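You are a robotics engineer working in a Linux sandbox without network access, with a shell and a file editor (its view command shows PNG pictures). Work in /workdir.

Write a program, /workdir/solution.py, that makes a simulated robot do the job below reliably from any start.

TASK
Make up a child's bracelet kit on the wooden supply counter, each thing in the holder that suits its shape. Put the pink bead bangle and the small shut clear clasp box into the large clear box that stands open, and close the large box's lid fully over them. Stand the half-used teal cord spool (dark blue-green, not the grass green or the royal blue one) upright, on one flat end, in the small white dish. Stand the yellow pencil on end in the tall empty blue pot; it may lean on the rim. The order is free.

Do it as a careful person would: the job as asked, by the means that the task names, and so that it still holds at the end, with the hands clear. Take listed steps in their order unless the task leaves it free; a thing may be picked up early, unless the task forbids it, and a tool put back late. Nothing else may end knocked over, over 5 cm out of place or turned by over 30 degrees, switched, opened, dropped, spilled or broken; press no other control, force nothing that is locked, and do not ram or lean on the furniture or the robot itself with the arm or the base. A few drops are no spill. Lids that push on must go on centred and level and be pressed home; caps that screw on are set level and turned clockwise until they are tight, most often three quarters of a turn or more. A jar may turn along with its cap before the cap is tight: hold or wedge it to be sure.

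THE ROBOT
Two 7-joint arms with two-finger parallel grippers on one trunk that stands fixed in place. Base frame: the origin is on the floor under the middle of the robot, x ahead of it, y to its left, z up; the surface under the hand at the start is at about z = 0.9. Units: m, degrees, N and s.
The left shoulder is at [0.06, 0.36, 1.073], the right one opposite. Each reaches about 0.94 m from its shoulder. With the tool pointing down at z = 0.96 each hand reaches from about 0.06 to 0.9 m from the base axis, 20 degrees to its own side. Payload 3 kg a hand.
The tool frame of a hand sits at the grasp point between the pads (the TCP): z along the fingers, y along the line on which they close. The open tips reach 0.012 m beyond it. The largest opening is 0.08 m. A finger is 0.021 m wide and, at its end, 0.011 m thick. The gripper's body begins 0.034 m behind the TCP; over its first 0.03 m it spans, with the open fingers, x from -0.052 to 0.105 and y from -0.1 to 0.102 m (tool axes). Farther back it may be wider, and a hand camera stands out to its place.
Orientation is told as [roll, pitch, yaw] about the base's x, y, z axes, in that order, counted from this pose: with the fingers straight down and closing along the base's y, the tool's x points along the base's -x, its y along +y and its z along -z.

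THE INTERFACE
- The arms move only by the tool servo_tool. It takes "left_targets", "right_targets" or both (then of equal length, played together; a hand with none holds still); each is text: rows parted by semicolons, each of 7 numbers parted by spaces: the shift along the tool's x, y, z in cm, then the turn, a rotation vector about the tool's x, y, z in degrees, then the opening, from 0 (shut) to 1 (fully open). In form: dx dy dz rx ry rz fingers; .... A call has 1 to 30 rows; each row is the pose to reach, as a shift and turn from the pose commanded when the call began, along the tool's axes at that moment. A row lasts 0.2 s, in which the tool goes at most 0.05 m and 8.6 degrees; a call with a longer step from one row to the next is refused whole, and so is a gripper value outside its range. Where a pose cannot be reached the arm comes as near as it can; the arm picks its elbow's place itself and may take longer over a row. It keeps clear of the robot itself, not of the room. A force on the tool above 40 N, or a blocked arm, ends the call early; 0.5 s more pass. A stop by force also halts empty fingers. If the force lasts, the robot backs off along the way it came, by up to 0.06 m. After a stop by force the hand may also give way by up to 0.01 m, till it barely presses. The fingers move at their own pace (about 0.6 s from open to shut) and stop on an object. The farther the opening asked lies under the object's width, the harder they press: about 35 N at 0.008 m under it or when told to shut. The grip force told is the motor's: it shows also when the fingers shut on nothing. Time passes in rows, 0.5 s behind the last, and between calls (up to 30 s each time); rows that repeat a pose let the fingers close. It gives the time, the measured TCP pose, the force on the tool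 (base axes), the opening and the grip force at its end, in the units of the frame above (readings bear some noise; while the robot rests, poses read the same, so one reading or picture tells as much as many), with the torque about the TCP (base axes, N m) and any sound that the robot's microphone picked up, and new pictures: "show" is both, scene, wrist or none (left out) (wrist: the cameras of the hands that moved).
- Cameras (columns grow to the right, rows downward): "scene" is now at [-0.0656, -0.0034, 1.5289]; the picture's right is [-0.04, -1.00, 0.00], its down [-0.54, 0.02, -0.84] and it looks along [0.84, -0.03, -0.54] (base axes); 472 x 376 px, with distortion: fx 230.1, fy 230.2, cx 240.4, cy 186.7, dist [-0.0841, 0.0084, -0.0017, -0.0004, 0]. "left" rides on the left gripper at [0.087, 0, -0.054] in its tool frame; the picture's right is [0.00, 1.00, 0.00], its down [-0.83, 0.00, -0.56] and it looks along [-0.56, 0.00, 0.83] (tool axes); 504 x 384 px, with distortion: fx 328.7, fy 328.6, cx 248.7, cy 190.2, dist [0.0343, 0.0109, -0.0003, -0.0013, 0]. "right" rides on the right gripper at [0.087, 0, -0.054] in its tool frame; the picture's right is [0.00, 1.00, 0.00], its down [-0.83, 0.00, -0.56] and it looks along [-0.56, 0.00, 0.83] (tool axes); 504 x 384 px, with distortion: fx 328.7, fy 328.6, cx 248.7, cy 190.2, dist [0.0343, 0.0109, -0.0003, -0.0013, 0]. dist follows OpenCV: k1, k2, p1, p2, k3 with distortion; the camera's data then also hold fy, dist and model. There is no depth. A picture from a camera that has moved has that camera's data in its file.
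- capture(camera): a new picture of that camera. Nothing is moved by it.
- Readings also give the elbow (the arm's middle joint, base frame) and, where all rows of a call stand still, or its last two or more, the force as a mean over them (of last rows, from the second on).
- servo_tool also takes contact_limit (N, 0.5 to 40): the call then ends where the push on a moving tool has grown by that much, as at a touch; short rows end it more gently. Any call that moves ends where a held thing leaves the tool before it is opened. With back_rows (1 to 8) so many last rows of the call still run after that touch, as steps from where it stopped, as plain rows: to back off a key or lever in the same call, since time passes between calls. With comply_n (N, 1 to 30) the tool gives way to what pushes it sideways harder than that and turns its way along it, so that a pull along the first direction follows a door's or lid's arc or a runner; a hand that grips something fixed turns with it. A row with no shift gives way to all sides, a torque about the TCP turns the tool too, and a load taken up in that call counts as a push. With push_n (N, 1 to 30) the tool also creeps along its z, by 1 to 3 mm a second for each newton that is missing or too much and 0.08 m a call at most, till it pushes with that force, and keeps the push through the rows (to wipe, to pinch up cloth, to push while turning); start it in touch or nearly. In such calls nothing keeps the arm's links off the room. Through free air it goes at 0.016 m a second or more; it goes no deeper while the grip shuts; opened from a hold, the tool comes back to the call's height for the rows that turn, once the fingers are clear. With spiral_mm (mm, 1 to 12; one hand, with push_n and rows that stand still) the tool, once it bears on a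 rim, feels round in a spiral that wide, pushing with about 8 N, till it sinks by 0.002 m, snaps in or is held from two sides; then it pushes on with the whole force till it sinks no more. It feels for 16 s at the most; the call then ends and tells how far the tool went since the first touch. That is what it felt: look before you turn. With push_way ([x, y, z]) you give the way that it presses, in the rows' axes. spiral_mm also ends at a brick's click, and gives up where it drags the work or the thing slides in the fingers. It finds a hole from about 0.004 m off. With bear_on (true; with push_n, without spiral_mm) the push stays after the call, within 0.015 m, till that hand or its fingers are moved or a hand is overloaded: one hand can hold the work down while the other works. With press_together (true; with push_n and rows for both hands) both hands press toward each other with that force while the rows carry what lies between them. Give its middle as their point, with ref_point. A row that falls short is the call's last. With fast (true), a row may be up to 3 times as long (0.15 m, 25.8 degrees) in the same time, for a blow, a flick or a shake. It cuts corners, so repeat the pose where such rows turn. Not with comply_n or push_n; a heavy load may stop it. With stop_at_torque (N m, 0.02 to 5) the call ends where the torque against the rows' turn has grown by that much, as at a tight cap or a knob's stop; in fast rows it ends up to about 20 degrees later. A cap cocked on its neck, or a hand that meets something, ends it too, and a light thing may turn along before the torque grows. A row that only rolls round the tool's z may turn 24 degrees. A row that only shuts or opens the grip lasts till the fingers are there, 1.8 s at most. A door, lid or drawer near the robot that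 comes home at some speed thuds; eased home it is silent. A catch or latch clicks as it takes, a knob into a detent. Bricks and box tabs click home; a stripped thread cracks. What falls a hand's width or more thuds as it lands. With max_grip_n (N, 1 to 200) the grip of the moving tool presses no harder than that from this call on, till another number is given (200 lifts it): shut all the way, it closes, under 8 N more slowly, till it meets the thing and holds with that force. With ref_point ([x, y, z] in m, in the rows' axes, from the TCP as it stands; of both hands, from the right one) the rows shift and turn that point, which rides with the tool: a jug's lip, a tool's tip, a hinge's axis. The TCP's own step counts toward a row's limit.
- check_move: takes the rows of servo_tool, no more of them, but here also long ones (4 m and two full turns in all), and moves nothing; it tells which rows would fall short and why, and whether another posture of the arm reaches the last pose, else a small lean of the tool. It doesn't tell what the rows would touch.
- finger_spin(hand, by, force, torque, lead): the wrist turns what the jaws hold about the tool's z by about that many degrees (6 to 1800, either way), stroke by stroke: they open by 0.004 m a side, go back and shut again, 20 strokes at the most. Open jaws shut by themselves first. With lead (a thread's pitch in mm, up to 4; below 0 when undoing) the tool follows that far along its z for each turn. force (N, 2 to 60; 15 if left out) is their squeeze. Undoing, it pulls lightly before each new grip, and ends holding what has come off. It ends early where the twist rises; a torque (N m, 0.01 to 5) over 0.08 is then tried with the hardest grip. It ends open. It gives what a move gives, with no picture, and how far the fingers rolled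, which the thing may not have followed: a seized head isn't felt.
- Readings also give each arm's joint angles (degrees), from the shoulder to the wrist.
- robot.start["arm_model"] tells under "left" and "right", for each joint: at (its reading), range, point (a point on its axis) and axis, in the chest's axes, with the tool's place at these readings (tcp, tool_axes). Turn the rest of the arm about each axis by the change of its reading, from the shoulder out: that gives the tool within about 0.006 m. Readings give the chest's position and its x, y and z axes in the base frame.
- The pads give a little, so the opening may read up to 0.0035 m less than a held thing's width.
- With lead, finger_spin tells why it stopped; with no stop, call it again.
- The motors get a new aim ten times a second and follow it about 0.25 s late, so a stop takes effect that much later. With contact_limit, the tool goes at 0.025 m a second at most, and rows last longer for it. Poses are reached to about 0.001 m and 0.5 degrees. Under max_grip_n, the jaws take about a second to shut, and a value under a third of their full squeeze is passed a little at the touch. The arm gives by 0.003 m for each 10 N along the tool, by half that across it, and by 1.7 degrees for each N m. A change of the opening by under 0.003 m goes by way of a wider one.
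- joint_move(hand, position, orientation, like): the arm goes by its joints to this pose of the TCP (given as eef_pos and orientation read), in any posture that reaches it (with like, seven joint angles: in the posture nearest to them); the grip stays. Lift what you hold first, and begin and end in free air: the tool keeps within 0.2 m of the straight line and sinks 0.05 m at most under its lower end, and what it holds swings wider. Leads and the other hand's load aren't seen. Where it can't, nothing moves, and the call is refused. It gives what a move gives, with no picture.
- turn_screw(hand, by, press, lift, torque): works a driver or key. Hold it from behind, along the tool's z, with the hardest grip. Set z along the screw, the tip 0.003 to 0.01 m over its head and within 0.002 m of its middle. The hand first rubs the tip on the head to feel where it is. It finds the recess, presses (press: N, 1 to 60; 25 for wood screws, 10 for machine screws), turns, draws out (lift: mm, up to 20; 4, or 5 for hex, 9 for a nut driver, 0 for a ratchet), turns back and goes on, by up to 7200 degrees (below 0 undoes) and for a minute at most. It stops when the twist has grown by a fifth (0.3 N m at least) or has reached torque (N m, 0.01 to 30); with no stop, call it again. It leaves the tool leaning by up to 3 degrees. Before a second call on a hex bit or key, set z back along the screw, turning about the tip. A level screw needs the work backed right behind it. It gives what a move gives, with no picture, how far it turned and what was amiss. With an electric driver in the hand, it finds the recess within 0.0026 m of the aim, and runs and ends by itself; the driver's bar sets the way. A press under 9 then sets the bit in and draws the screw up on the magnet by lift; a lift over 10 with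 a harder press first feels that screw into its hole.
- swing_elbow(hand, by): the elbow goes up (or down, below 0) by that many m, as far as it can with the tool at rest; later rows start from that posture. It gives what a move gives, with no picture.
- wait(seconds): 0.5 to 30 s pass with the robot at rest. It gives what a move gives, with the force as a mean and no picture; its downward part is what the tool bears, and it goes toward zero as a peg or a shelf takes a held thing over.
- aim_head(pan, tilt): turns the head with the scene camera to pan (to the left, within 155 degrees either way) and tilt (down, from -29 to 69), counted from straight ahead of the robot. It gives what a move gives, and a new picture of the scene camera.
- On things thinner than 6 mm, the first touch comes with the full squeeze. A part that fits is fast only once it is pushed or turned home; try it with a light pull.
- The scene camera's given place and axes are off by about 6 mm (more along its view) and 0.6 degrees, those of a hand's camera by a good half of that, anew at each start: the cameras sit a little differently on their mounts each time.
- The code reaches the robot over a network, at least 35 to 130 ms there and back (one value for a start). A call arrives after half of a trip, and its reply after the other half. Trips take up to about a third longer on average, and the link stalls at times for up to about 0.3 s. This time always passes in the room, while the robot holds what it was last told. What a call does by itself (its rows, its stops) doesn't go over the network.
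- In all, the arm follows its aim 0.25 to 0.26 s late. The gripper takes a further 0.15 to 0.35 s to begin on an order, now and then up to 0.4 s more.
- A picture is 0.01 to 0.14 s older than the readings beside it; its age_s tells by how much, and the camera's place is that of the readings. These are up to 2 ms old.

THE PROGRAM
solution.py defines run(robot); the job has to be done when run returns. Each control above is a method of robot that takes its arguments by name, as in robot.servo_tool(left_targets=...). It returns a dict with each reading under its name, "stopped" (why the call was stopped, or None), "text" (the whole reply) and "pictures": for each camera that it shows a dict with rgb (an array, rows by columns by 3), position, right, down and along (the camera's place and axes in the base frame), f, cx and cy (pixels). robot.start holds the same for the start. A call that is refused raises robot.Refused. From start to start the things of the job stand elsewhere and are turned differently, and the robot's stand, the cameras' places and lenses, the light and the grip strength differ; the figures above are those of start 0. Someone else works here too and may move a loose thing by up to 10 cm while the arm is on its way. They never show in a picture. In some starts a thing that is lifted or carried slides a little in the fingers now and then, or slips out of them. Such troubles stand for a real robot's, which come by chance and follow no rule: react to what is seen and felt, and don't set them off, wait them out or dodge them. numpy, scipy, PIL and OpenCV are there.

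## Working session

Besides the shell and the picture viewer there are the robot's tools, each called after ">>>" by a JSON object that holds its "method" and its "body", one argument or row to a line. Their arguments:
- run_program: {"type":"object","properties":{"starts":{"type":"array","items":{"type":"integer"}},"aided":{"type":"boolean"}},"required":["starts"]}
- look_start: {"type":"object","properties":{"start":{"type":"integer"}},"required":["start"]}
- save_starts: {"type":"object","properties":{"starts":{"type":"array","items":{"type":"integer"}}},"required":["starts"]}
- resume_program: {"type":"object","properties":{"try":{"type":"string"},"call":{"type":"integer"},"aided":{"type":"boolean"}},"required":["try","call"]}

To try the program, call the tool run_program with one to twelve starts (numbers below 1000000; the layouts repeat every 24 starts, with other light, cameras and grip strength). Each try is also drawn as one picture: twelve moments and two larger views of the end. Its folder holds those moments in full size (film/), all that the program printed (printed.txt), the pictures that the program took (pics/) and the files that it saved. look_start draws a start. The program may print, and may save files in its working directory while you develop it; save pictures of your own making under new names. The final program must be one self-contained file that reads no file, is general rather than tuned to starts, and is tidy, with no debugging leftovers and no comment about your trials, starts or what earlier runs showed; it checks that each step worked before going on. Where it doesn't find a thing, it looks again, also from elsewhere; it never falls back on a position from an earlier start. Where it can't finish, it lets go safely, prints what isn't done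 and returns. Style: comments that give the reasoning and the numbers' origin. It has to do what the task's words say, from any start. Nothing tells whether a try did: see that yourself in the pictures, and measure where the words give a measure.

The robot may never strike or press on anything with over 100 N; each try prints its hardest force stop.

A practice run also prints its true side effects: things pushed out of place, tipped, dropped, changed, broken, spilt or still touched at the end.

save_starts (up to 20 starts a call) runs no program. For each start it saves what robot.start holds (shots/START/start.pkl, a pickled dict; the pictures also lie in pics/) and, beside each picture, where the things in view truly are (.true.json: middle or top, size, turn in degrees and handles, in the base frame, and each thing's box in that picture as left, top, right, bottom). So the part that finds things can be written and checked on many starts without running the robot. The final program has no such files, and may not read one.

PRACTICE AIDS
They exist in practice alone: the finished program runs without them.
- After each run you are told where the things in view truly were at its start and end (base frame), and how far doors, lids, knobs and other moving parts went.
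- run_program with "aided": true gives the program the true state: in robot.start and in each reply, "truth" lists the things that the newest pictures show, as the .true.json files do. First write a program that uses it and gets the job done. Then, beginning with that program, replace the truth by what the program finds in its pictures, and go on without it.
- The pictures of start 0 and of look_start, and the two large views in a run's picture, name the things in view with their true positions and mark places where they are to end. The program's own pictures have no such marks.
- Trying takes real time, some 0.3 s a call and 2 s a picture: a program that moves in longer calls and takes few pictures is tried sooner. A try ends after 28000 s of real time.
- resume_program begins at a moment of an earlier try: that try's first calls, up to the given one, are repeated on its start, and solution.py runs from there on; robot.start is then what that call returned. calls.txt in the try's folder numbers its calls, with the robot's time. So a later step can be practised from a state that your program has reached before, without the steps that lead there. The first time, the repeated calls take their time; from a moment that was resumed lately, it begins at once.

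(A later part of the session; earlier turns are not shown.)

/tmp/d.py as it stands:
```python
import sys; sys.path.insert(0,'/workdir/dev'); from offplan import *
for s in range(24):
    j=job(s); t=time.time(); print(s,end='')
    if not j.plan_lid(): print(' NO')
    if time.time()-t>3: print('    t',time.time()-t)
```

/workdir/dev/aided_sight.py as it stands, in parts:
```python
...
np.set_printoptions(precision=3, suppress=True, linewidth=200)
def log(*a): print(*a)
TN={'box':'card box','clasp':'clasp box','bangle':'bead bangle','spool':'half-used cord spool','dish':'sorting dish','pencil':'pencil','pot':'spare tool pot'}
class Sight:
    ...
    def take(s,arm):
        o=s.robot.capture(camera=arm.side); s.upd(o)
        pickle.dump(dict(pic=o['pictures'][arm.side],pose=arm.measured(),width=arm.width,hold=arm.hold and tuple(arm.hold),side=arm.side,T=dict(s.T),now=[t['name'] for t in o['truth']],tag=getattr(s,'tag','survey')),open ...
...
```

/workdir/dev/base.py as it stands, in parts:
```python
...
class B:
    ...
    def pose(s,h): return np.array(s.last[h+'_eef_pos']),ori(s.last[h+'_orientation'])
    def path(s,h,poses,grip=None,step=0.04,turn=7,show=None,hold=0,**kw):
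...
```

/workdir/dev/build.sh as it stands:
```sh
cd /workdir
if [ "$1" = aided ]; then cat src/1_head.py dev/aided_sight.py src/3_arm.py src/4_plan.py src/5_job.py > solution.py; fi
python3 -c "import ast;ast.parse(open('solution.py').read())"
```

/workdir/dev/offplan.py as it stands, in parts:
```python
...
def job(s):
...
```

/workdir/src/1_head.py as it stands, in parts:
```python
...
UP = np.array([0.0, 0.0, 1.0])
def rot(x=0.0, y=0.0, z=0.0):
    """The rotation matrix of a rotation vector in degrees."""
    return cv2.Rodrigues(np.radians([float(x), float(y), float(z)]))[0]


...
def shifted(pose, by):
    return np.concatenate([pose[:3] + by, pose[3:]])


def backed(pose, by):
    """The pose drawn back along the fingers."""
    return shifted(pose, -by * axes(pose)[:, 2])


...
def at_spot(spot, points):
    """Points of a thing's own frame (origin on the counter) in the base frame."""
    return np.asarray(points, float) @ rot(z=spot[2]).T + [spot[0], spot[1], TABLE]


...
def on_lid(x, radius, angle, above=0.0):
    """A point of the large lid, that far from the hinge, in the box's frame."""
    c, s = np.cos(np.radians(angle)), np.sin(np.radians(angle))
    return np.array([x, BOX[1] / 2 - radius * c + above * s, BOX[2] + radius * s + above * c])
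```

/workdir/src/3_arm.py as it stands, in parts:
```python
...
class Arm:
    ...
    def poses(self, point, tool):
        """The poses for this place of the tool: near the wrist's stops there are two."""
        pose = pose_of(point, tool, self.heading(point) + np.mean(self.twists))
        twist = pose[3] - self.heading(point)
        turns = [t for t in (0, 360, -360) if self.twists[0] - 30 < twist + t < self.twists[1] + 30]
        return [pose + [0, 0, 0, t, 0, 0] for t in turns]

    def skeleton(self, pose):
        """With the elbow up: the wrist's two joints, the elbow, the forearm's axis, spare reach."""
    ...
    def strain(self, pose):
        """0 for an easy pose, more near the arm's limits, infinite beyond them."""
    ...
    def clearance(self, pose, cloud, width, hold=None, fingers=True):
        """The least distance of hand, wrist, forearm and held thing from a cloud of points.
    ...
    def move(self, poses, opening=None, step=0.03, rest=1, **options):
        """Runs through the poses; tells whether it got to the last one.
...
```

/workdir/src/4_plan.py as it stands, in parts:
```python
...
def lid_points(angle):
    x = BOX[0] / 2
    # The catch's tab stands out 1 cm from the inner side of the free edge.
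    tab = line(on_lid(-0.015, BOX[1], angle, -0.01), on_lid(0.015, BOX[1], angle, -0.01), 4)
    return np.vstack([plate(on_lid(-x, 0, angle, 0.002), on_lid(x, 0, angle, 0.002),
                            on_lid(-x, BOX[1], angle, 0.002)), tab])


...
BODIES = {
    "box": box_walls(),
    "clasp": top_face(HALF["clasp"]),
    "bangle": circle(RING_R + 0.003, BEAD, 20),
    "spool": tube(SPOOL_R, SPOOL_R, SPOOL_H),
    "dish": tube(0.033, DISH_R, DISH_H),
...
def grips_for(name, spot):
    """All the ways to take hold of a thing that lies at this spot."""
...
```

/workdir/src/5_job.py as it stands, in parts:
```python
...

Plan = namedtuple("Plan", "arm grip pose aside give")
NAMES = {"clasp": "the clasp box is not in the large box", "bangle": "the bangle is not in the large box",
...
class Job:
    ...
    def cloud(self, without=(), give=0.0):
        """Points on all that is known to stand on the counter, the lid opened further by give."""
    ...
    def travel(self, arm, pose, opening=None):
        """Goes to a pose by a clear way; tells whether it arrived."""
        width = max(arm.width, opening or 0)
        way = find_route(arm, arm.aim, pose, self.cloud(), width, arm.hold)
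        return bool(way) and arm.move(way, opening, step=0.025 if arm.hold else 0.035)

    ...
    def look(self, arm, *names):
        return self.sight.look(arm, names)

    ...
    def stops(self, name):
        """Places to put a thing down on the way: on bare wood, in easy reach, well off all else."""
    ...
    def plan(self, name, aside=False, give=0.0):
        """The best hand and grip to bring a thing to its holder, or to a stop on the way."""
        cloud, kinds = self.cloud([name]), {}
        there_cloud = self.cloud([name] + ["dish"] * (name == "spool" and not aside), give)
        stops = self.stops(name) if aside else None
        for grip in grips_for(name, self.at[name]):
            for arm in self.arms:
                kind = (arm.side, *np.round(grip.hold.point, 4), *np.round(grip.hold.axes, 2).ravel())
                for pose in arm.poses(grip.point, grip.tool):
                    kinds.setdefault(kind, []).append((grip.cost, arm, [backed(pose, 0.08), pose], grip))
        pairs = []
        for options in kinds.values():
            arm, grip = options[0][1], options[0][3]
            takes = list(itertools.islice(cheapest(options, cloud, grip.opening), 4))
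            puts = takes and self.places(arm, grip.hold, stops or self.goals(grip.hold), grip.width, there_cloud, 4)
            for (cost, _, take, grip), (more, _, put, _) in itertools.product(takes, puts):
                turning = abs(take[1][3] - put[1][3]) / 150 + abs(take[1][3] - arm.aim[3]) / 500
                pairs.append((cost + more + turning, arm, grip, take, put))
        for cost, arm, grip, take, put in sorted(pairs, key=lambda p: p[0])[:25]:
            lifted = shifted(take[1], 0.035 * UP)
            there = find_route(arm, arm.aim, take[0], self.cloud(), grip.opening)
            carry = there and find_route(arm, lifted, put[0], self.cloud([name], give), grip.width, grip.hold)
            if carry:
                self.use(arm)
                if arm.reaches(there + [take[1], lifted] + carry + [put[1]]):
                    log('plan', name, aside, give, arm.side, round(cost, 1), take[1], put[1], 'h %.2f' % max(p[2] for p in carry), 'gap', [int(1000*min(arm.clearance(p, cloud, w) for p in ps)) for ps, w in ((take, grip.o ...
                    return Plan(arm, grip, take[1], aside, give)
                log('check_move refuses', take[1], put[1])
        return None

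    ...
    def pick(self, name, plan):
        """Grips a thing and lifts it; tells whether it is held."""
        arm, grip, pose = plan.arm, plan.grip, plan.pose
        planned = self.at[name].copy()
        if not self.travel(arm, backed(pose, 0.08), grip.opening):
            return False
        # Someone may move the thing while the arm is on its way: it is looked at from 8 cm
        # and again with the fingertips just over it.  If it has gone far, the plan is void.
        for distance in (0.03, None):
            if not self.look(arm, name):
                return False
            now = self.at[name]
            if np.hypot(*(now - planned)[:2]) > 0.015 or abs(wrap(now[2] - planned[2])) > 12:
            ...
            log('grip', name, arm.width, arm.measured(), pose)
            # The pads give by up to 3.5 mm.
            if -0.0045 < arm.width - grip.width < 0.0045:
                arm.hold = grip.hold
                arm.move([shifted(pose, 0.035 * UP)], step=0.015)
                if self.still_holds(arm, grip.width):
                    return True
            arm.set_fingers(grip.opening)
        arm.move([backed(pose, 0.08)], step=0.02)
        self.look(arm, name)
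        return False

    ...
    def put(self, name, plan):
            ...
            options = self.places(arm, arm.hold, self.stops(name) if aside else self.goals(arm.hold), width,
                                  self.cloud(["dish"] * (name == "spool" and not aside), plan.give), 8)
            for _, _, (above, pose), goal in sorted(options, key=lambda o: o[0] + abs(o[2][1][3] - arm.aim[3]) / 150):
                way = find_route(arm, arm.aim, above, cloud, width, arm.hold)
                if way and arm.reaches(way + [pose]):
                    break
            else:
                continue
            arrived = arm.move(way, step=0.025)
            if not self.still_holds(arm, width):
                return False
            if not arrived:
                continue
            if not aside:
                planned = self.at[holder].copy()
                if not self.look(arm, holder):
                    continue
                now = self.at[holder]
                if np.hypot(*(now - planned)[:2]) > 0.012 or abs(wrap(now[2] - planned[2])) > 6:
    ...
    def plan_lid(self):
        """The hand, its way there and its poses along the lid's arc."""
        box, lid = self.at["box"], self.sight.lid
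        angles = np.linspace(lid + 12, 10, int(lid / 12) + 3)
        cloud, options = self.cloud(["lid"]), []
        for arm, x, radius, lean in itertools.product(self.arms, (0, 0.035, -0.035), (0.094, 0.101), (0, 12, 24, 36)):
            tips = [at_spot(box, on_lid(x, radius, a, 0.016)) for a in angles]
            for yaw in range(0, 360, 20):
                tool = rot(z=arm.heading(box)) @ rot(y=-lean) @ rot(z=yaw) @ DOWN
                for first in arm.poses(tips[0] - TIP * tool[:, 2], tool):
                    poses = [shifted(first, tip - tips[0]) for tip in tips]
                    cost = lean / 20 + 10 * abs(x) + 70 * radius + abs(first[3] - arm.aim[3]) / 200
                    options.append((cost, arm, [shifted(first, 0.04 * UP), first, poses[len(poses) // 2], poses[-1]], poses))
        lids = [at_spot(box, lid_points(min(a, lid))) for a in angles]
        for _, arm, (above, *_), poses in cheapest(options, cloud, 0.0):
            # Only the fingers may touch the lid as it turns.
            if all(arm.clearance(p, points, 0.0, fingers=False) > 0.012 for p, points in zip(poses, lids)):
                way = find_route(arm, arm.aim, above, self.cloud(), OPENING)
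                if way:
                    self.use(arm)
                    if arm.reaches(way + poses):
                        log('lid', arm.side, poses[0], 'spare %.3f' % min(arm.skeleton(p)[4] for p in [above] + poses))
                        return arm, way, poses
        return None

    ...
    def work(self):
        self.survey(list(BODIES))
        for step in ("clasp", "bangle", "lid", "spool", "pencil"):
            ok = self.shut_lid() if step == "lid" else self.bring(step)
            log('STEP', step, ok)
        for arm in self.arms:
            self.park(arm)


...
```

```bash
cd /workdir; python3 - <<'E'
j=open('src/5_job.py').read()
j=j.replace("angles = np.linspace(lid + 12, 10, int(lid / 12) + 3)","angles = [lid, *np.linspace(lid, 10, int(lid / 12) + 2)]")
j=j.replace("""            tips = [at_spot(box, on_lid(x, radius, a, 0.016)) for a in angles]
""","""            tips = [at_spot(box, on_lid(x, radius, a, 0.016)) for a in angles]
            tips[0] = tips[0] + 0.018 * rot(z=box[2])[:, 1]
""")
j=j.replace("(0.094, 0.101), (0, 12, 24, 36))","(0.092, 0.1), (0, 12, 24, 34, 44))")
j=j.replace("[shifted(first, 0.04 * UP), first,","[shifted(first, 0.035 * UP), first,")
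j=j.replace("at_spot(box, lid_points(min(a, lid)))","at_spot(box, lid_points(a))")
open('src/5_job.py','w').write(j)
E
bash dev/build.sh aided; python3 /tmp/d.py | sed -n '2p;4p;6p;12,14p'; cat > /tmp/d2.py <<'E'
import sys; sys.path.insert(0,'/workdir/dev'); from offplan import *
j=job(9); arm=j.arms[0]; cloud=j.cloud(['clasp'])
for g in S.grips_for('clasp',j.at['clasp']):
    for p in arm.poses(g.point,g.tool):
        sk=arm.skeleton(p)
        if sk[4]>0:
            print(p,'spare %.3f strain %.2f %.2f'%(sk[4],arm.strain(p),arm.strain(S.backed(p,.08))), {n:[int(1000*arm.clearance(q,S.at_spot(j.at[n],S.BODIES[n]),g.opening)) for q in (p,S.backed(p,.08))] for n in ('lamp','bottle','box')})
print(len(j.stops('clasp')))
E
python3 /tmp/d2.py
```

```text
1    lid right [  0.74  -0.15   1.03  -4.17   6.55 -23.09] spare 0.029
3    lid right [  0.81   0.     1.03   0.79   8.52 -22.44] spare 0.030
5    lid left [  0.82  -0.     1.04 -11.86 -12.67 -20.38] spare 0.020
11    lid right [  0.9   -0.17   1.04 -23.     7.02 -22.95] spare 0.003
12    lid right [  0.79  -0.08   1.04 -27.2    2.66 -11.7 ] spare 0.039
13    lid right [  0.84  -0.17   1.04 -24.9    3.13 -11.59] spare 0.021
[  0.89  -0.57   0.92   9.     3.75 -23.7 ] spare 0.017 strain 0.67 0.00 {'lamp': [9, -7], 'bottle': [9, 82], 'box': [9, 82]}
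[  0.89  -0.57   0.92 189.     3.75 -23.7 ] spare 0.017 strain 1.97 1.41 {'lamp': [22, -7], 'bottle': [33, 103], 'box': [33, 106]}
[  0.89  -0.57   0.92 189.     4.85 -30.62] spare 0.031 strain 2.17 2.28 {'lamp': [25, 4], 'bottle': [25, 93], 'box': [25, 93]}
[  0.89  -0.57   0.92 189.     5.94 -37.53] spare 0.040 strain inf inf {'lamp': [17, 24], 'bottle': [17, 80], 'box': [17, 80]}
96
```

```bash
cd /workdir; python3 - <<'E'
j=open('src/5_job.py').read()
j=j.replace("""                for pose in arm.poses(grip.point, grip.tool):
                    kinds.setdefault(kind, []).append((grip.cost, arm, [backed(pose, 0.08), pose], grip))
""","""                for pose, (run_up, more) in itertools.product(arm.poses(grip.point, grip.tool), ((0.08, 0), (0.045, 1))):
                    kinds.setdefault(kind, []).append((grip.cost + more, arm, [backed(pose, run_up), pose], grip))
""")
j=j.replace('"arm grip pose aside give"','"arm grip start pose aside give"').replace("Plan(arm, grip, take[1], aside, give)","Plan(arm, grip, *take, aside, give)")
j=j.replace("self.travel(arm, backed(pose, 0.08), grip.opening)","self.travel(arm, plan.start, grip.opening)")
j=j.replace("""        arm.move([backed(pose, 0.08)], step=0.02)
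        self.look(arm, name)""","""        arm.move([shifted(pose, plan.start[:3] - plan.pose[:3])], step=0.02)
        self.look(arm, name)""")
j=j.replace("            log('STEP', step, ok)","            log('STEP', step, ok)\n            if not ok: print('FAILED', step)")
j=j.replace("""            arrived = arm.move(way, step=0.025)
""","""            arrived = arm.move(way, step=0.025)
            log('carried', name, arrived, arm.width, arm.reading['stopped'])
""")
open('src/5_job.py','w').write(j)
s=open('dev/aided_sight.py').read()
s=s.replace("def log(*a): print(*a)","def log(*a): print(*a,file=open('log.txt','a'))")
open('dev/aided_sight.py','w').write(s)
E
bash dev/build.sh aided; timeout 200 python3 dev/offplan.py 9 | cut -c1-190
```

```text
9
    NO PLAN clasp
    plan bangle False 0.0 right 3.6 [ 0.57 -0.3   0.91 15.    0.    0.  ] [  0.75  -0.32   0.92 182.     0.14  -4.  ] h 1.10 gap [34, 7] spare [279, 124]
     t=10.4
    plan spool False 0.0 right 3.0 [  0.72  -0.     0.94 165.   -10.87 -40.57] [  0.93  -0.18   0.95 156.   -17.08 -38.37] h 1.02 gap [26, 1] spare [116, 12]
    plan pencil False 0.0 left 2.3 [  0.57   0.07   0.92 -91.    24.    -0.42] [  0.63   0.22   1.04 -89.77 -66.7  -19.17] h 1.19 gap [33, 19] spare [138, 220]
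```

>>> {"method": "run_program", "body": {
  "starts": [25,26,28,29,30,31,32,33],
  "aided": true
}}

```text
start 25: the program ran to its end; ended at 838 s after 363 calls; force stops 0; side effects: none; picture: runs/011_start25/film.png
truly, at the start (base frame, m): bead bangle middle [0.605, -0.344, 0.904], turned -53.0 degrees; card box middle [0.854, -0.135, 0.918], turned 95.0 degrees; clasp box middle [0.578, -0.201, 0.904], turned 149.0 degrees; card box lid middle [0.786, -0.142, 0.991], turned to 100.1 degrees (shut 0.0, open 170.0); half-used cord spool middle [0.567, -0.052, 0.923], turned -147.0 degrees; sorting dish middle [0.727, -0.117, 0.916], turned -3.0 degrees; pencil middle [0.496, 0.208, 0.904], turned 73.0 degrees; spare tool pot middle [0.689, 0.266, 0.955], turned -5.0 degrees; clasp box lid middle [0.578, -0.201, 0.912], turned to -0.0 degrees (shut 0.0, open 170.0); lobster clasp middle [0.552, -0.199, 0.903], turned 134.0 degrees; lobster clasp middle [0.558, -0.189, 0.903], turned -40.0 degrees; lobster clasp middle [0.563, -0.18, 0.903], turned 158.0 degrees; bead jar lid middle [0.85, 0.21, 0.994], turned -90.0 degrees
truly, at the end (base frame, m): bead bangle middle [0.867, -0.163, 0.906], turned 65.0 degrees; card box middle [0.854, -0.135, 0.918], turned 95.0 degrees; card box lid middle [0.785, -0.142, 0.991], turned to 100.6 degrees (shut 0.0, open 170.0); half-used cord spool middle [0.567, -0.052, 0.923], turned -147.0 degrees; sorting dish middle [0.727, -0.117, 0.916], turned -3.0 degrees; pencil middle [0.675, 0.268, 0.968], turned -6.0 degrees; spare tool pot middle [0.689, 0.266, 0.955], turned -5.0 degrees; grass green cord spool middle [0.972, -0.115, 0.923], turned 35.0 degrees; cord spool middle [0.973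, -0.178, 0.923], turned 40.0 degrees; royal blue cord spool middle [0.975, -0.047, 0.923], turned 137.0 degrees; cord spool middle [0.974, 0.023, 0.923], turned 118.0 degrees; spray bottle middle [0.87, -0.34, 1.035], turned -80.0 degrees; spray bottle trigger middle [0.864, -0.304, 1.125], turned to -0.0 degrees (shut 0.0, open 20.0); clasp box lid middle [0.741, 0.08, 0.912], turned to -0.0 degrees (shut 0.0, open 170.0); cord spool middle [0.972, 0.096, 0.923], turned 39.0 degrees; top supply unit drawer middle [0.697, 0.07, 0.779], slid to 0.0 (shut 0.0, open 0.475)
truly, parts that move: card box lid turns from 0 (shut) to 170 (open) degrees: 100.1 at the start, 100.1 to 100.6 on the way, 100.6 at the end; clasp box lid turns from 0 (shut) to 170 (open) degrees: -0 at the start, -0 to -0 on the way, -0 at the end; spray bottle trigger turns from 0 (shut) to 20 (open) degrees: -0 at the start, -0 to -0 on the way, -0 at the end; top supply unit drawer slides from 0 (shut) to 475 (open) mm: 0 at the start, 0 to 0 on the way, 0 at the end
FAILED clasp
FAILED lid
FAILED spool

start 26: the program ran to its end; ended at 199 s after 109 calls; force stops 0; side effects: none; picture: runs/011_start26/film.png
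truly, at the start (base frame, m): bead bangle middle [0.717, -0.194, 0.904], turned -27.0 degrees; card box middle [0.538, -0.014, 0.918], turned 25.0 degrees; clasp box middle [0.648, -0.389, 0.904], turned 61.0 degrees; card box lid middle [0.509, 0.048, 0.991], turned to 100.1 degrees (shut 0.0, open 170.0); half-used cord spool middle [0.684, 0.063, 0.923], turned -96.0 degrees; sorting dish middle [0.791, -0.07, 0.916], turned 114.0 degrees; pencil middle [0.467, 0.198, 0.904], turned 75.0 degrees; spare tool pot middle [0.668, 0.25, 0.955], turned 115.0 degrees; clasp box lid middle [0.648, -0.389, 0.912], turned to -0.0 degrees (shut 0.0, open 170.0); lobster clasp middle [0.65, -0.363, 0.903], turned 47.0 degrees; bead jar lid middle [0.8, 0.16, 0.994], turned -90.0 degrees; lobster clasp middle [0.659, -0.369, 0.903], turned -127.0 degrees; lobster clasp middle [0.669, -0.373, 0.903], turned 69.0 degrees; spray bottle middle [0.82, -0.39, 1.035], turned -80.0 degrees; bead jar middle [0.8, 0.16, 0.949], turned -90.0 degrees
truly, at the end (base frame, m): bead bangle middle [0.516, -0.037, 0.906], turned 22.0 degrees; card box middle [0.538, -0.014, 0.918], turned 25.0 degrees; clasp box middle [0.58, -0.004, 0.906], turned 115.0 degrees; card box lid middle [0.538, -0.014, 0.939], turned to -0.0 degrees (shut 0.0, open 170.0); half-used cord spool middle [0.79, -0.07, 0.927], turned -97.0 degrees; sorting dish middle [0.791, -0.07, 0.916], turned 114.0 degrees; pencil middle [0.713, 0.249, 0.987], turned -180.0 degrees; spare tool pot middle [0.668, 0.25, 0.955], turned 115.0 degrees
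truly, parts that move: card box lid turns from 0 (shut) to 170 (open) degrees: 100.1 at the start, -0 to 100.2 on the way, -0 at the end; clasp box lid turns from 0 (shut) to 170 (open) degrees: -0 at the start, -0 to -0 on the way, -0 at the end; spray bottle trigger turns from 0 (shut) to 20 (open) degrees: -0 at the start, -0 to -0 on the way, -0 at the end; top supply unit drawer slides from 0 (shut) to 475 (open) mm: 0 at the start, 0 to 0 on the way, 0 at the end; second supply unit drawer slides from 0 (shut) to 475 (open) mm: 0 at the start, 0 to 0 on the way, 0 at the end; dial turns from 0 (shut) to 355 (open) degrees: 0 at the start, 0 to 0 on the way, 0 at the end; pendant press lever turns from 0 (shut) to 17 (open) degrees: -0 at the start, -0 to -0 on the way, -0 at the end

start 28: the program ran to its end; ended at 277 s after 134 calls; force stops 0; side effects: none; picture: runs/011_start28/film.png
truly, at the start (base frame, m): bead bangle middle [0.458, -0.31, 0.904], turned -70.0 degrees; card box middle [0.678, -0.002, 0.918], turned 162.0 degrees; clasp box middle [0.666, -0.162, 0.904], turned -53.0 degrees; card box lid middle [0.656, -0.067, 0.991], turned to 100.1 degrees (shut 0.0, open 170.0); half-used cord spool middle [0.658, 0.325, 0.923], turned 98.0 degrees; sorting dish middle [0.686, 0.205, 0.916], turned -173.0 degrees; pencil middle [0.509, 0.04, 0.904], turned -102.0 degrees; spare tool pot middle [0.5, 0.333, 0.955], turned 19.0 degrees; spray bottle trigger middle [0.814, -0.304, 1.125], turned to -0.0 degrees (shut 0.0, open 20.0); bead jar lid middle [0.8, 0.21, 0.994], turned -90.0 degrees; spray bottle middle [0.82, -0.34, 1.035], turned -80.0 degrees; bead jar middle [0.8, 0.21, 0.949], turned -90.0 degrees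; clasp box lid middle [0.665, -0.162, 0.912], turned to -0.0 degrees (shut 0.0, open 170.0); lobster clasp middle [0.671, -0.189, 0.903], turned -43.0 degrees; lobster clasp middle [0.68, -0.181, 0.903], turned 119.0 degrees; lobster clasp middle [0.691, -0.174, 0.903], turned -68.0 degrees
truly, at the end (base frame, m): bead bangle middle [0.653, 0.016, 0.906], turned -87.0 degrees; card box middle [0.678, -0.002, 0.918], turned 162.0 degrees; clasp box middle [0.723, -0.007, 0.906], turned -108.0 degrees; card box lid middle [0.678, -0.002, 0.939], turned to -0.0 degrees (shut 0.0, open 170.0); half-used cord spool middle [0.685, 0.204, 0.927], turned -148.0 degrees; sorting dish middle [0.686, 0.205, 0.916], turned -173.0 degrees; pencil middle [0.577, 0.274, 0.986], turned -1.0 degrees; spare tool pot middle [0.533, 0.274, 0.955], turned 20.0 degrees; microfibre cloth middle [0.557, -0.582, 0.903]
truly, parts that move: card box lid turns from 0 (shut) to 170 (open) degrees: 100.1 at the start, -0 to 100.2 on the way, -0 at the end; spray bottle trigger turns from 0 (shut) to 20 (open) degrees: -0 at the start, -0 to -0 on the way, -0 at the end; clasp box lid turns from 0 (shut) to 170 (open) degrees: -0 at the start, -0 to -0 on the way, -0 at the end; top supply unit drawer slides from 0 (shut) to 475 (open) mm: 0 at the start, 0 to 0 on the way, 0 at the end; second supply unit drawer slides from 0 (shut) to 475 (open) mm: 0 at the start, 0 to 0 on the way, 0 at the end; dial turns from 0 (shut) to 355 (open) degrees: 0 at the start, 0 to 0 on the way, 0 at the end

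start 29: the program ran to its end; ended at 192 s after 109 calls; force stops 0; side effects: none; picture: runs/011_start29/film.png
truly, at the start (base frame, m): bead bangle middle [0.539, -0.188, 0.904], turned -5.0 degrees; card box middle [0.739, -0.062, 0.918], turned -57.0 degrees; clasp box middle [0.655, -0.246, 0.904], turned 99.0 degrees; card box lid middle [0.797, -0.025, 0.991], turned to 100.1 degrees (shut 0.0, open 170.0); half-used cord spool middle [0.776, 0.086, 0.923], turned 173.0 degrees; sorting dish middle [0.65, 0.109, 0.916], turned 86.0 degrees; pencil middle [0.585, 0.21, 0.904], turned 13.0 degrees; spare tool pot middle [0.673, 0.332, 0.955], turned 129.0 degrees; spray bottle trigger middle [0.864, -0.254, 1.125], turned to -0.0 degrees (shut 0.0, open 20.0); clasp box lid middle [0.655, -0.246, 0.912], turned to -0.0 degrees (shut 0.0, open 170.0); lobster clasp middle [0.64, -0.224, 0.903], turned 84.0 degrees; lobster clasp middle [0.652, -0.223, 0.903], turned -90.0 degrees; lobster clasp middle [0.662, -0.221, 0.903], turned 107.0 degrees; bead jar lid middle [0.85, 0.26, 0.994], turned -90.0 degrees; spray bottle middle [0.87, -0.29, 1.035], turned -80.0 degrees; bead jar middle [0.85, 0.26, 0.949], turned -90.0 degrees
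truly, at the end (base frame, m): bead bangle middle [0.713, -0.043, 0.906], turned 1.0 degrees; card box middle [0.738, -0.062, 0.918], turned -57.0 degrees; clasp box middle [0.755, -0.103, 0.906], turned 33.0 degrees; card box lid middle [0.738, -0.062, 0.939], turned to -0.0 degrees (shut 0.0, open 170.0); half-used cord spool middle [0.65, 0.109, 0.927], turned 170.0 degrees; sorting dish middle [0.65, 0.109, 0.916], turned 86.0 degrees; pencil middle [0.671, 0.318, 0.969], turned 87.0 degrees; spare tool pot middle [0.673, 0.332, 0.955], turned 129.0 degrees
truly, parts that move: card box lid turns from 0 (shut) to 170 (open) degrees: 100.1 at the start, -0 to 100.2 on the way, -0 at the end; spray bottle trigger turns from 0 (shut) to 20 (open) degrees: -0 at the start, -0 to -0 on the way, -0 at the end; clasp box lid turns from 0 (shut) to 170 (open) degrees: -0 at the start, -0 to -0 on the way, -0 at the end; top supply unit drawer slides from 0 (shut) to 475 (open) mm: 0 at the start, 0 to 0 on the way, 0 at the end; second supply unit drawer slides from 0 (shut) to 475 (open) mm: 0 at the start, 0 to 0 on the way, 0 at the end

start 30: the program crashed; ended at 20 s after 16 calls; force stops 0; side effects: none; picture: runs/011_start30/film.png
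truly, at the start (base frame, m): bead bangle middle [0.712, -0.344, 0.904], turned -178.0 degrees; card box middle [0.728, -0.022, 0.918], turned -179.0 degrees; clasp box middle [0.592, -0.345, 0.904], turned -164.0 degrees; card box lid middle [0.729, -0.091, 0.991], turned to 100.1 degrees (shut 0.0, open 170.0); half-used cord spool middle [0.691, 0.172, 0.923], turned 61.0 degrees; sorting dish middle [0.862, 0.078, 0.916], turned -96.0 degrees; pencil middle [0.572, 0.141, 0.904], turned 134.0 degrees; spare tool pot middle [0.745, 0.299, 0.955], turned -168.0 degrees; clasp box lid middle [0.592, -0.345, 0.912], turned to -0.0 degrees (shut 0.0, open 170.0); lobster clasp middle [0.566, -0.341, 0.903], turned -156.0 degrees; lobster clasp middle [0.569, -0.351, 0.903], turned 7.0 degrees; lobster clasp middle [0.572, -0.362, 0.903], turned -177.0 degrees
truly, at the end (base frame, m): bead bangle middle [0.712, -0.344, 0.904], turned -178.0 degrees; card box middle [0.728, -0.022, 0.918], turned -179.0 degrees; clasp box middle [0.592, -0.345, 0.904], turned -164.0 degrees; card box lid middle [0.729, -0.091, 0.991], turned to 100.1 degrees (shut 0.0, open 170.0); half-used cord spool middle [0.691, 0.172, 0.923], turned 61.0 degrees; sorting dish middle [0.862, 0.078, 0.916], turned -96.0 degrees; pencil middle [0.572, 0.141, 0.904], turned 134.0 degrees; spare tool pot middle [0.745, 0.299, 0.955], turned -168.0 degrees; clasp box lid middle [0.592, -0.345, 0.912], turned to -0.0 degrees (shut 0.0, open 170.0)
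truly, parts that move: card box lid turns from 0 (shut) to 170 (open) degrees: 100.1 at the start, 100.1 to 100.1 on the way, 100.1 at the end; clasp box lid turns from 0 (shut) to 170 (open) degrees: -0 at the start, -0 to -0 on the way, -0 at the end; spray bottle trigger turns from 0 (shut) to 20 (open) degrees: -0 at the start, -0 to -0 on the way, -0 at the end
Traceback (most recent call last):
  File "solution.py", line 884, in run
    Job(robot).work()
    ~~~~~~~~~~~~~~~^^
  File "solution.py", line 874, in work
    self.survey(list(BODIES))
    ~~~~~~~~~~~^^^^^^^^^^^^^^
  File "solution.py", line 641, in survey
    return self.sight.find(views, names)
           ~~~~~~~~~~~~~~~^^^^^^^^^^^^^^
  File "solution.py", line 155, in find
    b=np.array(s.T['spray bottle']['centre'][:2]); s.off=b-[0.82,-0.34]
               ~~~^^^^^^^^^^^^^^^^
KeyError: 'spray bottle'

start 31: the program ran to its end; ended at 197 s after 110 calls; force stops 0; side effects: none; picture: runs/011_start31/film.png
truly, at the start (base frame, m): bead bangle middle [0.542, -0.417, 0.904], turned -81.0 degrees; card box middle [0.54, -0.148, 0.918], turned -66.0 degrees; clasp box middle [0.639, -0.415, 0.904], turned -112.0 degrees; card box lid middle [0.602, -0.12, 0.991], turned to 100.1 degrees (shut 0.0, open 170.0); half-used cord spool middle [0.772, -0.09, 0.923], turned 112.0 degrees; sorting dish middle [0.799, 0.093, 0.916], turned -124.0 degrees; pencil middle [0.511, 0.142, 0.904], turned 34.0 degrees; spare tool pot middle [0.595, 0.311, 0.955], turned -103.0 degrees; spray bottle trigger middle [0.814, -0.304, 1.125], turned to -0.0 degrees (shut 0.0, open 20.0); bead jar lid middle [0.8, 0.21, 0.994], turned -90.0 degrees; spray bottle middle [0.82, -0.34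, 1.035], turned -80.0 degrees; bead jar middle [0.8, 0.21, 0.949], turned -90.0 degrees; clasp box lid middle [0.639, -0.415, 0.912], turned to -0.0 degrees (shut 0.0, open 170.0); lobster clasp middle [0.62, -0.433, 0.903], turned -104.0 degrees; lobster clasp middle [0.63, -0.436, 0.903], turned 58.0 degrees; lobster clasp middle [0.641, -0.441, 0.903], turned -125.0 degrees
truly, at the end (base frame, m): bead bangle middle [0.519, -0.125, 0.906], turned -117.0 degrees; card box middle [0.54, -0.148, 0.918], turned -66.0 degrees; clasp box middle [0.551, -0.192, 0.906], turned -156.0 degrees; card box lid middle [0.54, -0.148, 0.939], turned to -0.0 degrees (shut 0.0, open 170.0); half-used cord spool middle [0.799, 0.093, 0.927], turned 163.0 degrees; sorting dish middle [0.799, 0.093, 0.916], turned -124.0 degrees; pencil middle [0.586, 0.3, 0.968], turned 51.0 degrees; spare tool pot middle [0.595, 0.311, 0.955], turned -103.0 degrees; microfibre cloth middle [0.557, -0.582, 0.903]
truly, parts that move: card box lid turns from 0 (shut) to 170 (open) degrees: 100.1 at the start, -0 to 100.2 on the way, -0 at the end; spray bottle trigger turns from 0 (shut) to 20 (open) degrees: -0 at the start, -0 to -0 on the way, -0 at the end; clasp box lid turns from 0 (shut) to 170 (open) degrees: -0 at the start, -0 to -0 on the way, -0 at the end; top supply unit drawer slides from 0 (shut) to 475 (open) mm: 0 at the start, 0 to 0 on the way, 0 at the end; second supply unit drawer slides from 0 (shut) to 475 (open) mm: 0 at the start, 0 to 0 on the way, 0 at the end; supply cupboard door turns from 0 (shut) to 108 (open) degrees: 0 at the start, 0 to 0 on the way, 0 at the end

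start 32: the program ran to its end; ended at 283 s after 160 calls; force stops 0; side effects: clasp tipped; picture: runs/011_start32/film.png
truly, at the start (base frame, m): bead bangle middle [0.749, -0.382, 0.904], turned -137.0 degrees; card box middle [0.594, -0.211, 0.918], turned -5.0 degrees; clasp box middle [0.762, -0.249, 0.904], turned -8.0 degrees; card box lid middle [0.6, -0.142, 0.991], turned to 100.1 degrees (shut 0.0, open 170.0); half-used cord spool middle [0.613, -0.028, 0.923], turned 45.0 degrees; sorting dish middle [0.867, -0.069, 0.916], turned -136.0 degrees; pencil middle [0.528, 0.191, 0.904], turned 133.0 degrees; spare tool pot middle [0.696, 0.159, 0.955], turned 135.0 degrees; spray bottle trigger middle [0.864, -0.304, 1.125], turned to -0.0 degrees (shut 0.0, open 20.0); spray bottle middle [0.87, -0.34, 1.035], turned -80.0 degrees; clasp box lid middle [0.762, -0.249, 0.912], turned to -0.0 degrees (shut 0.0, open 170.0); microfibre cloth middle [0.607, -0.582, 0.903]
truly, at the end (base frame, m): bead bangle middle [0.563, -0.222, 0.913], turned -113.0 degrees; card box middle [0.594, -0.211, 0.918], turned -5.0 degrees; clasp box middle [0.612, -0.221, 0.906], turned 85.0 degrees; card box lid middle [0.594, -0.21, 0.939], turned to -0.0 degrees (shut 0.0, open 170.0); half-used cord spool middle [0.867, -0.069, 0.927], turned 65.0 degrees; sorting dish middle [0.867, -0.069, 0.916], turned -136.0 degrees; pencil middle [0.696, 0.205, 0.988], turned 90.0 degrees; spare tool pot middle [0.696, 0.159, 0.955], turned 135.0 degrees
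truly, parts that move: card box lid turns from 0 (shut) to 170 (open) degrees: 100.1 at the start, -0 to 100.2 on the way, -0 at the end; spray bottle trigger turns from 0 (shut) to 20 (open) degrees: -0 at the start, -0 to -0 on the way, -0 at the end; clasp box lid turns from 0 (shut) to 170 (open) degrees: -0 at the start, -0 to -0 on the way, -0 at the end; top supply unit drawer slides from 0 (shut) to 475 (open) mm: 0 at the start, 0 to 0 on the way, 0 at the end; second supply unit drawer slides from 0 (shut) to 475 (open) mm: 0 at the start, 0 to 0 on the way, 0 at the end
The clasp slipped out of the fingers.
The clasp slipped out of the fingers.

start 33: the program crashed; ended at 21 s after 16 calls; force stops 0; side effects: none; picture: runs/011_start33/film.png
truly, at the start (base frame, m): bead bangle middle [0.558, -0.269, 0.904], turned 37.0 degrees; card box middle [0.738, -0.321, 0.918], turned 92.0 degrees; clasp box middle [0.893, -0.575, 0.904], turned -81.0 degrees; card box lid middle [0.67, -0.324, 0.991], turned to 100.1 degrees (shut 0.0, open 170.0); half-used cord spool middle [0.717, -0.002, 0.923], turned 66.0 degrees; sorting dish middle [0.927, -0.184, 0.916], turned 178.0 degrees; pencil middle [0.569, 0.13, 0.904], turned 89.0 degrees; spare tool pot middle [0.685, 0.203, 0.955], turned -72.0 degrees
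truly, at the end (base frame, m): bead bangle middle [0.558, -0.269, 0.904], turned 37.0 degrees; card box middle [0.738, -0.321, 0.918], turned 92.0 degrees; clasp box middle [0.893, -0.575, 0.904], turned -81.0 degrees; card box lid middle [0.67, -0.324, 0.991], turned to 100.1 degrees (shut 0.0, open 170.0); half-used cord spool middle [0.717, -0.002, 0.923], turned 66.0 degrees; sorting dish middle [0.927, -0.184, 0.916], turned 178.0 degrees; pencil middle [0.569, 0.13, 0.904], turned 89.0 degrees; spare tool pot middle [0.685, 0.203, 0.955], turned -72.0 degrees
truly, parts that move: card box lid turns from 0 (shut) to 170 (open) degrees: 100.1 at the start, 100.1 to 100.1 on the way, 100.1 at the end; spray bottle trigger turns from 0 (shut) to 20 (open) degrees: -0 at the start, -0 to -0 on the way, -0 at the end
Traceback (most recent call last):
  File "solution.py", line 884, in run
    Job(robot).work()
    ~~~~~~~~~~~~~~~^^
  File "solution.py", line 874, in work
    self.survey(list(BODIES))
    ~~~~~~~~~~~^^^^^^^^^^^^^^
  File "solution.py", line 641, in survey
    return self.sight.find(views, names)
           ~~~~~~~~~~~~~~~^^^^^^^^^^^^^^
  File "solution.py", line 155, in find
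    b=np.array(s.T['spray bottle']['centre'][:2]); s.off=b-[0.82,-0.34]
               ~~~^^^^^^^^^^^^^^^^
KeyError: 'spray bottle'
```

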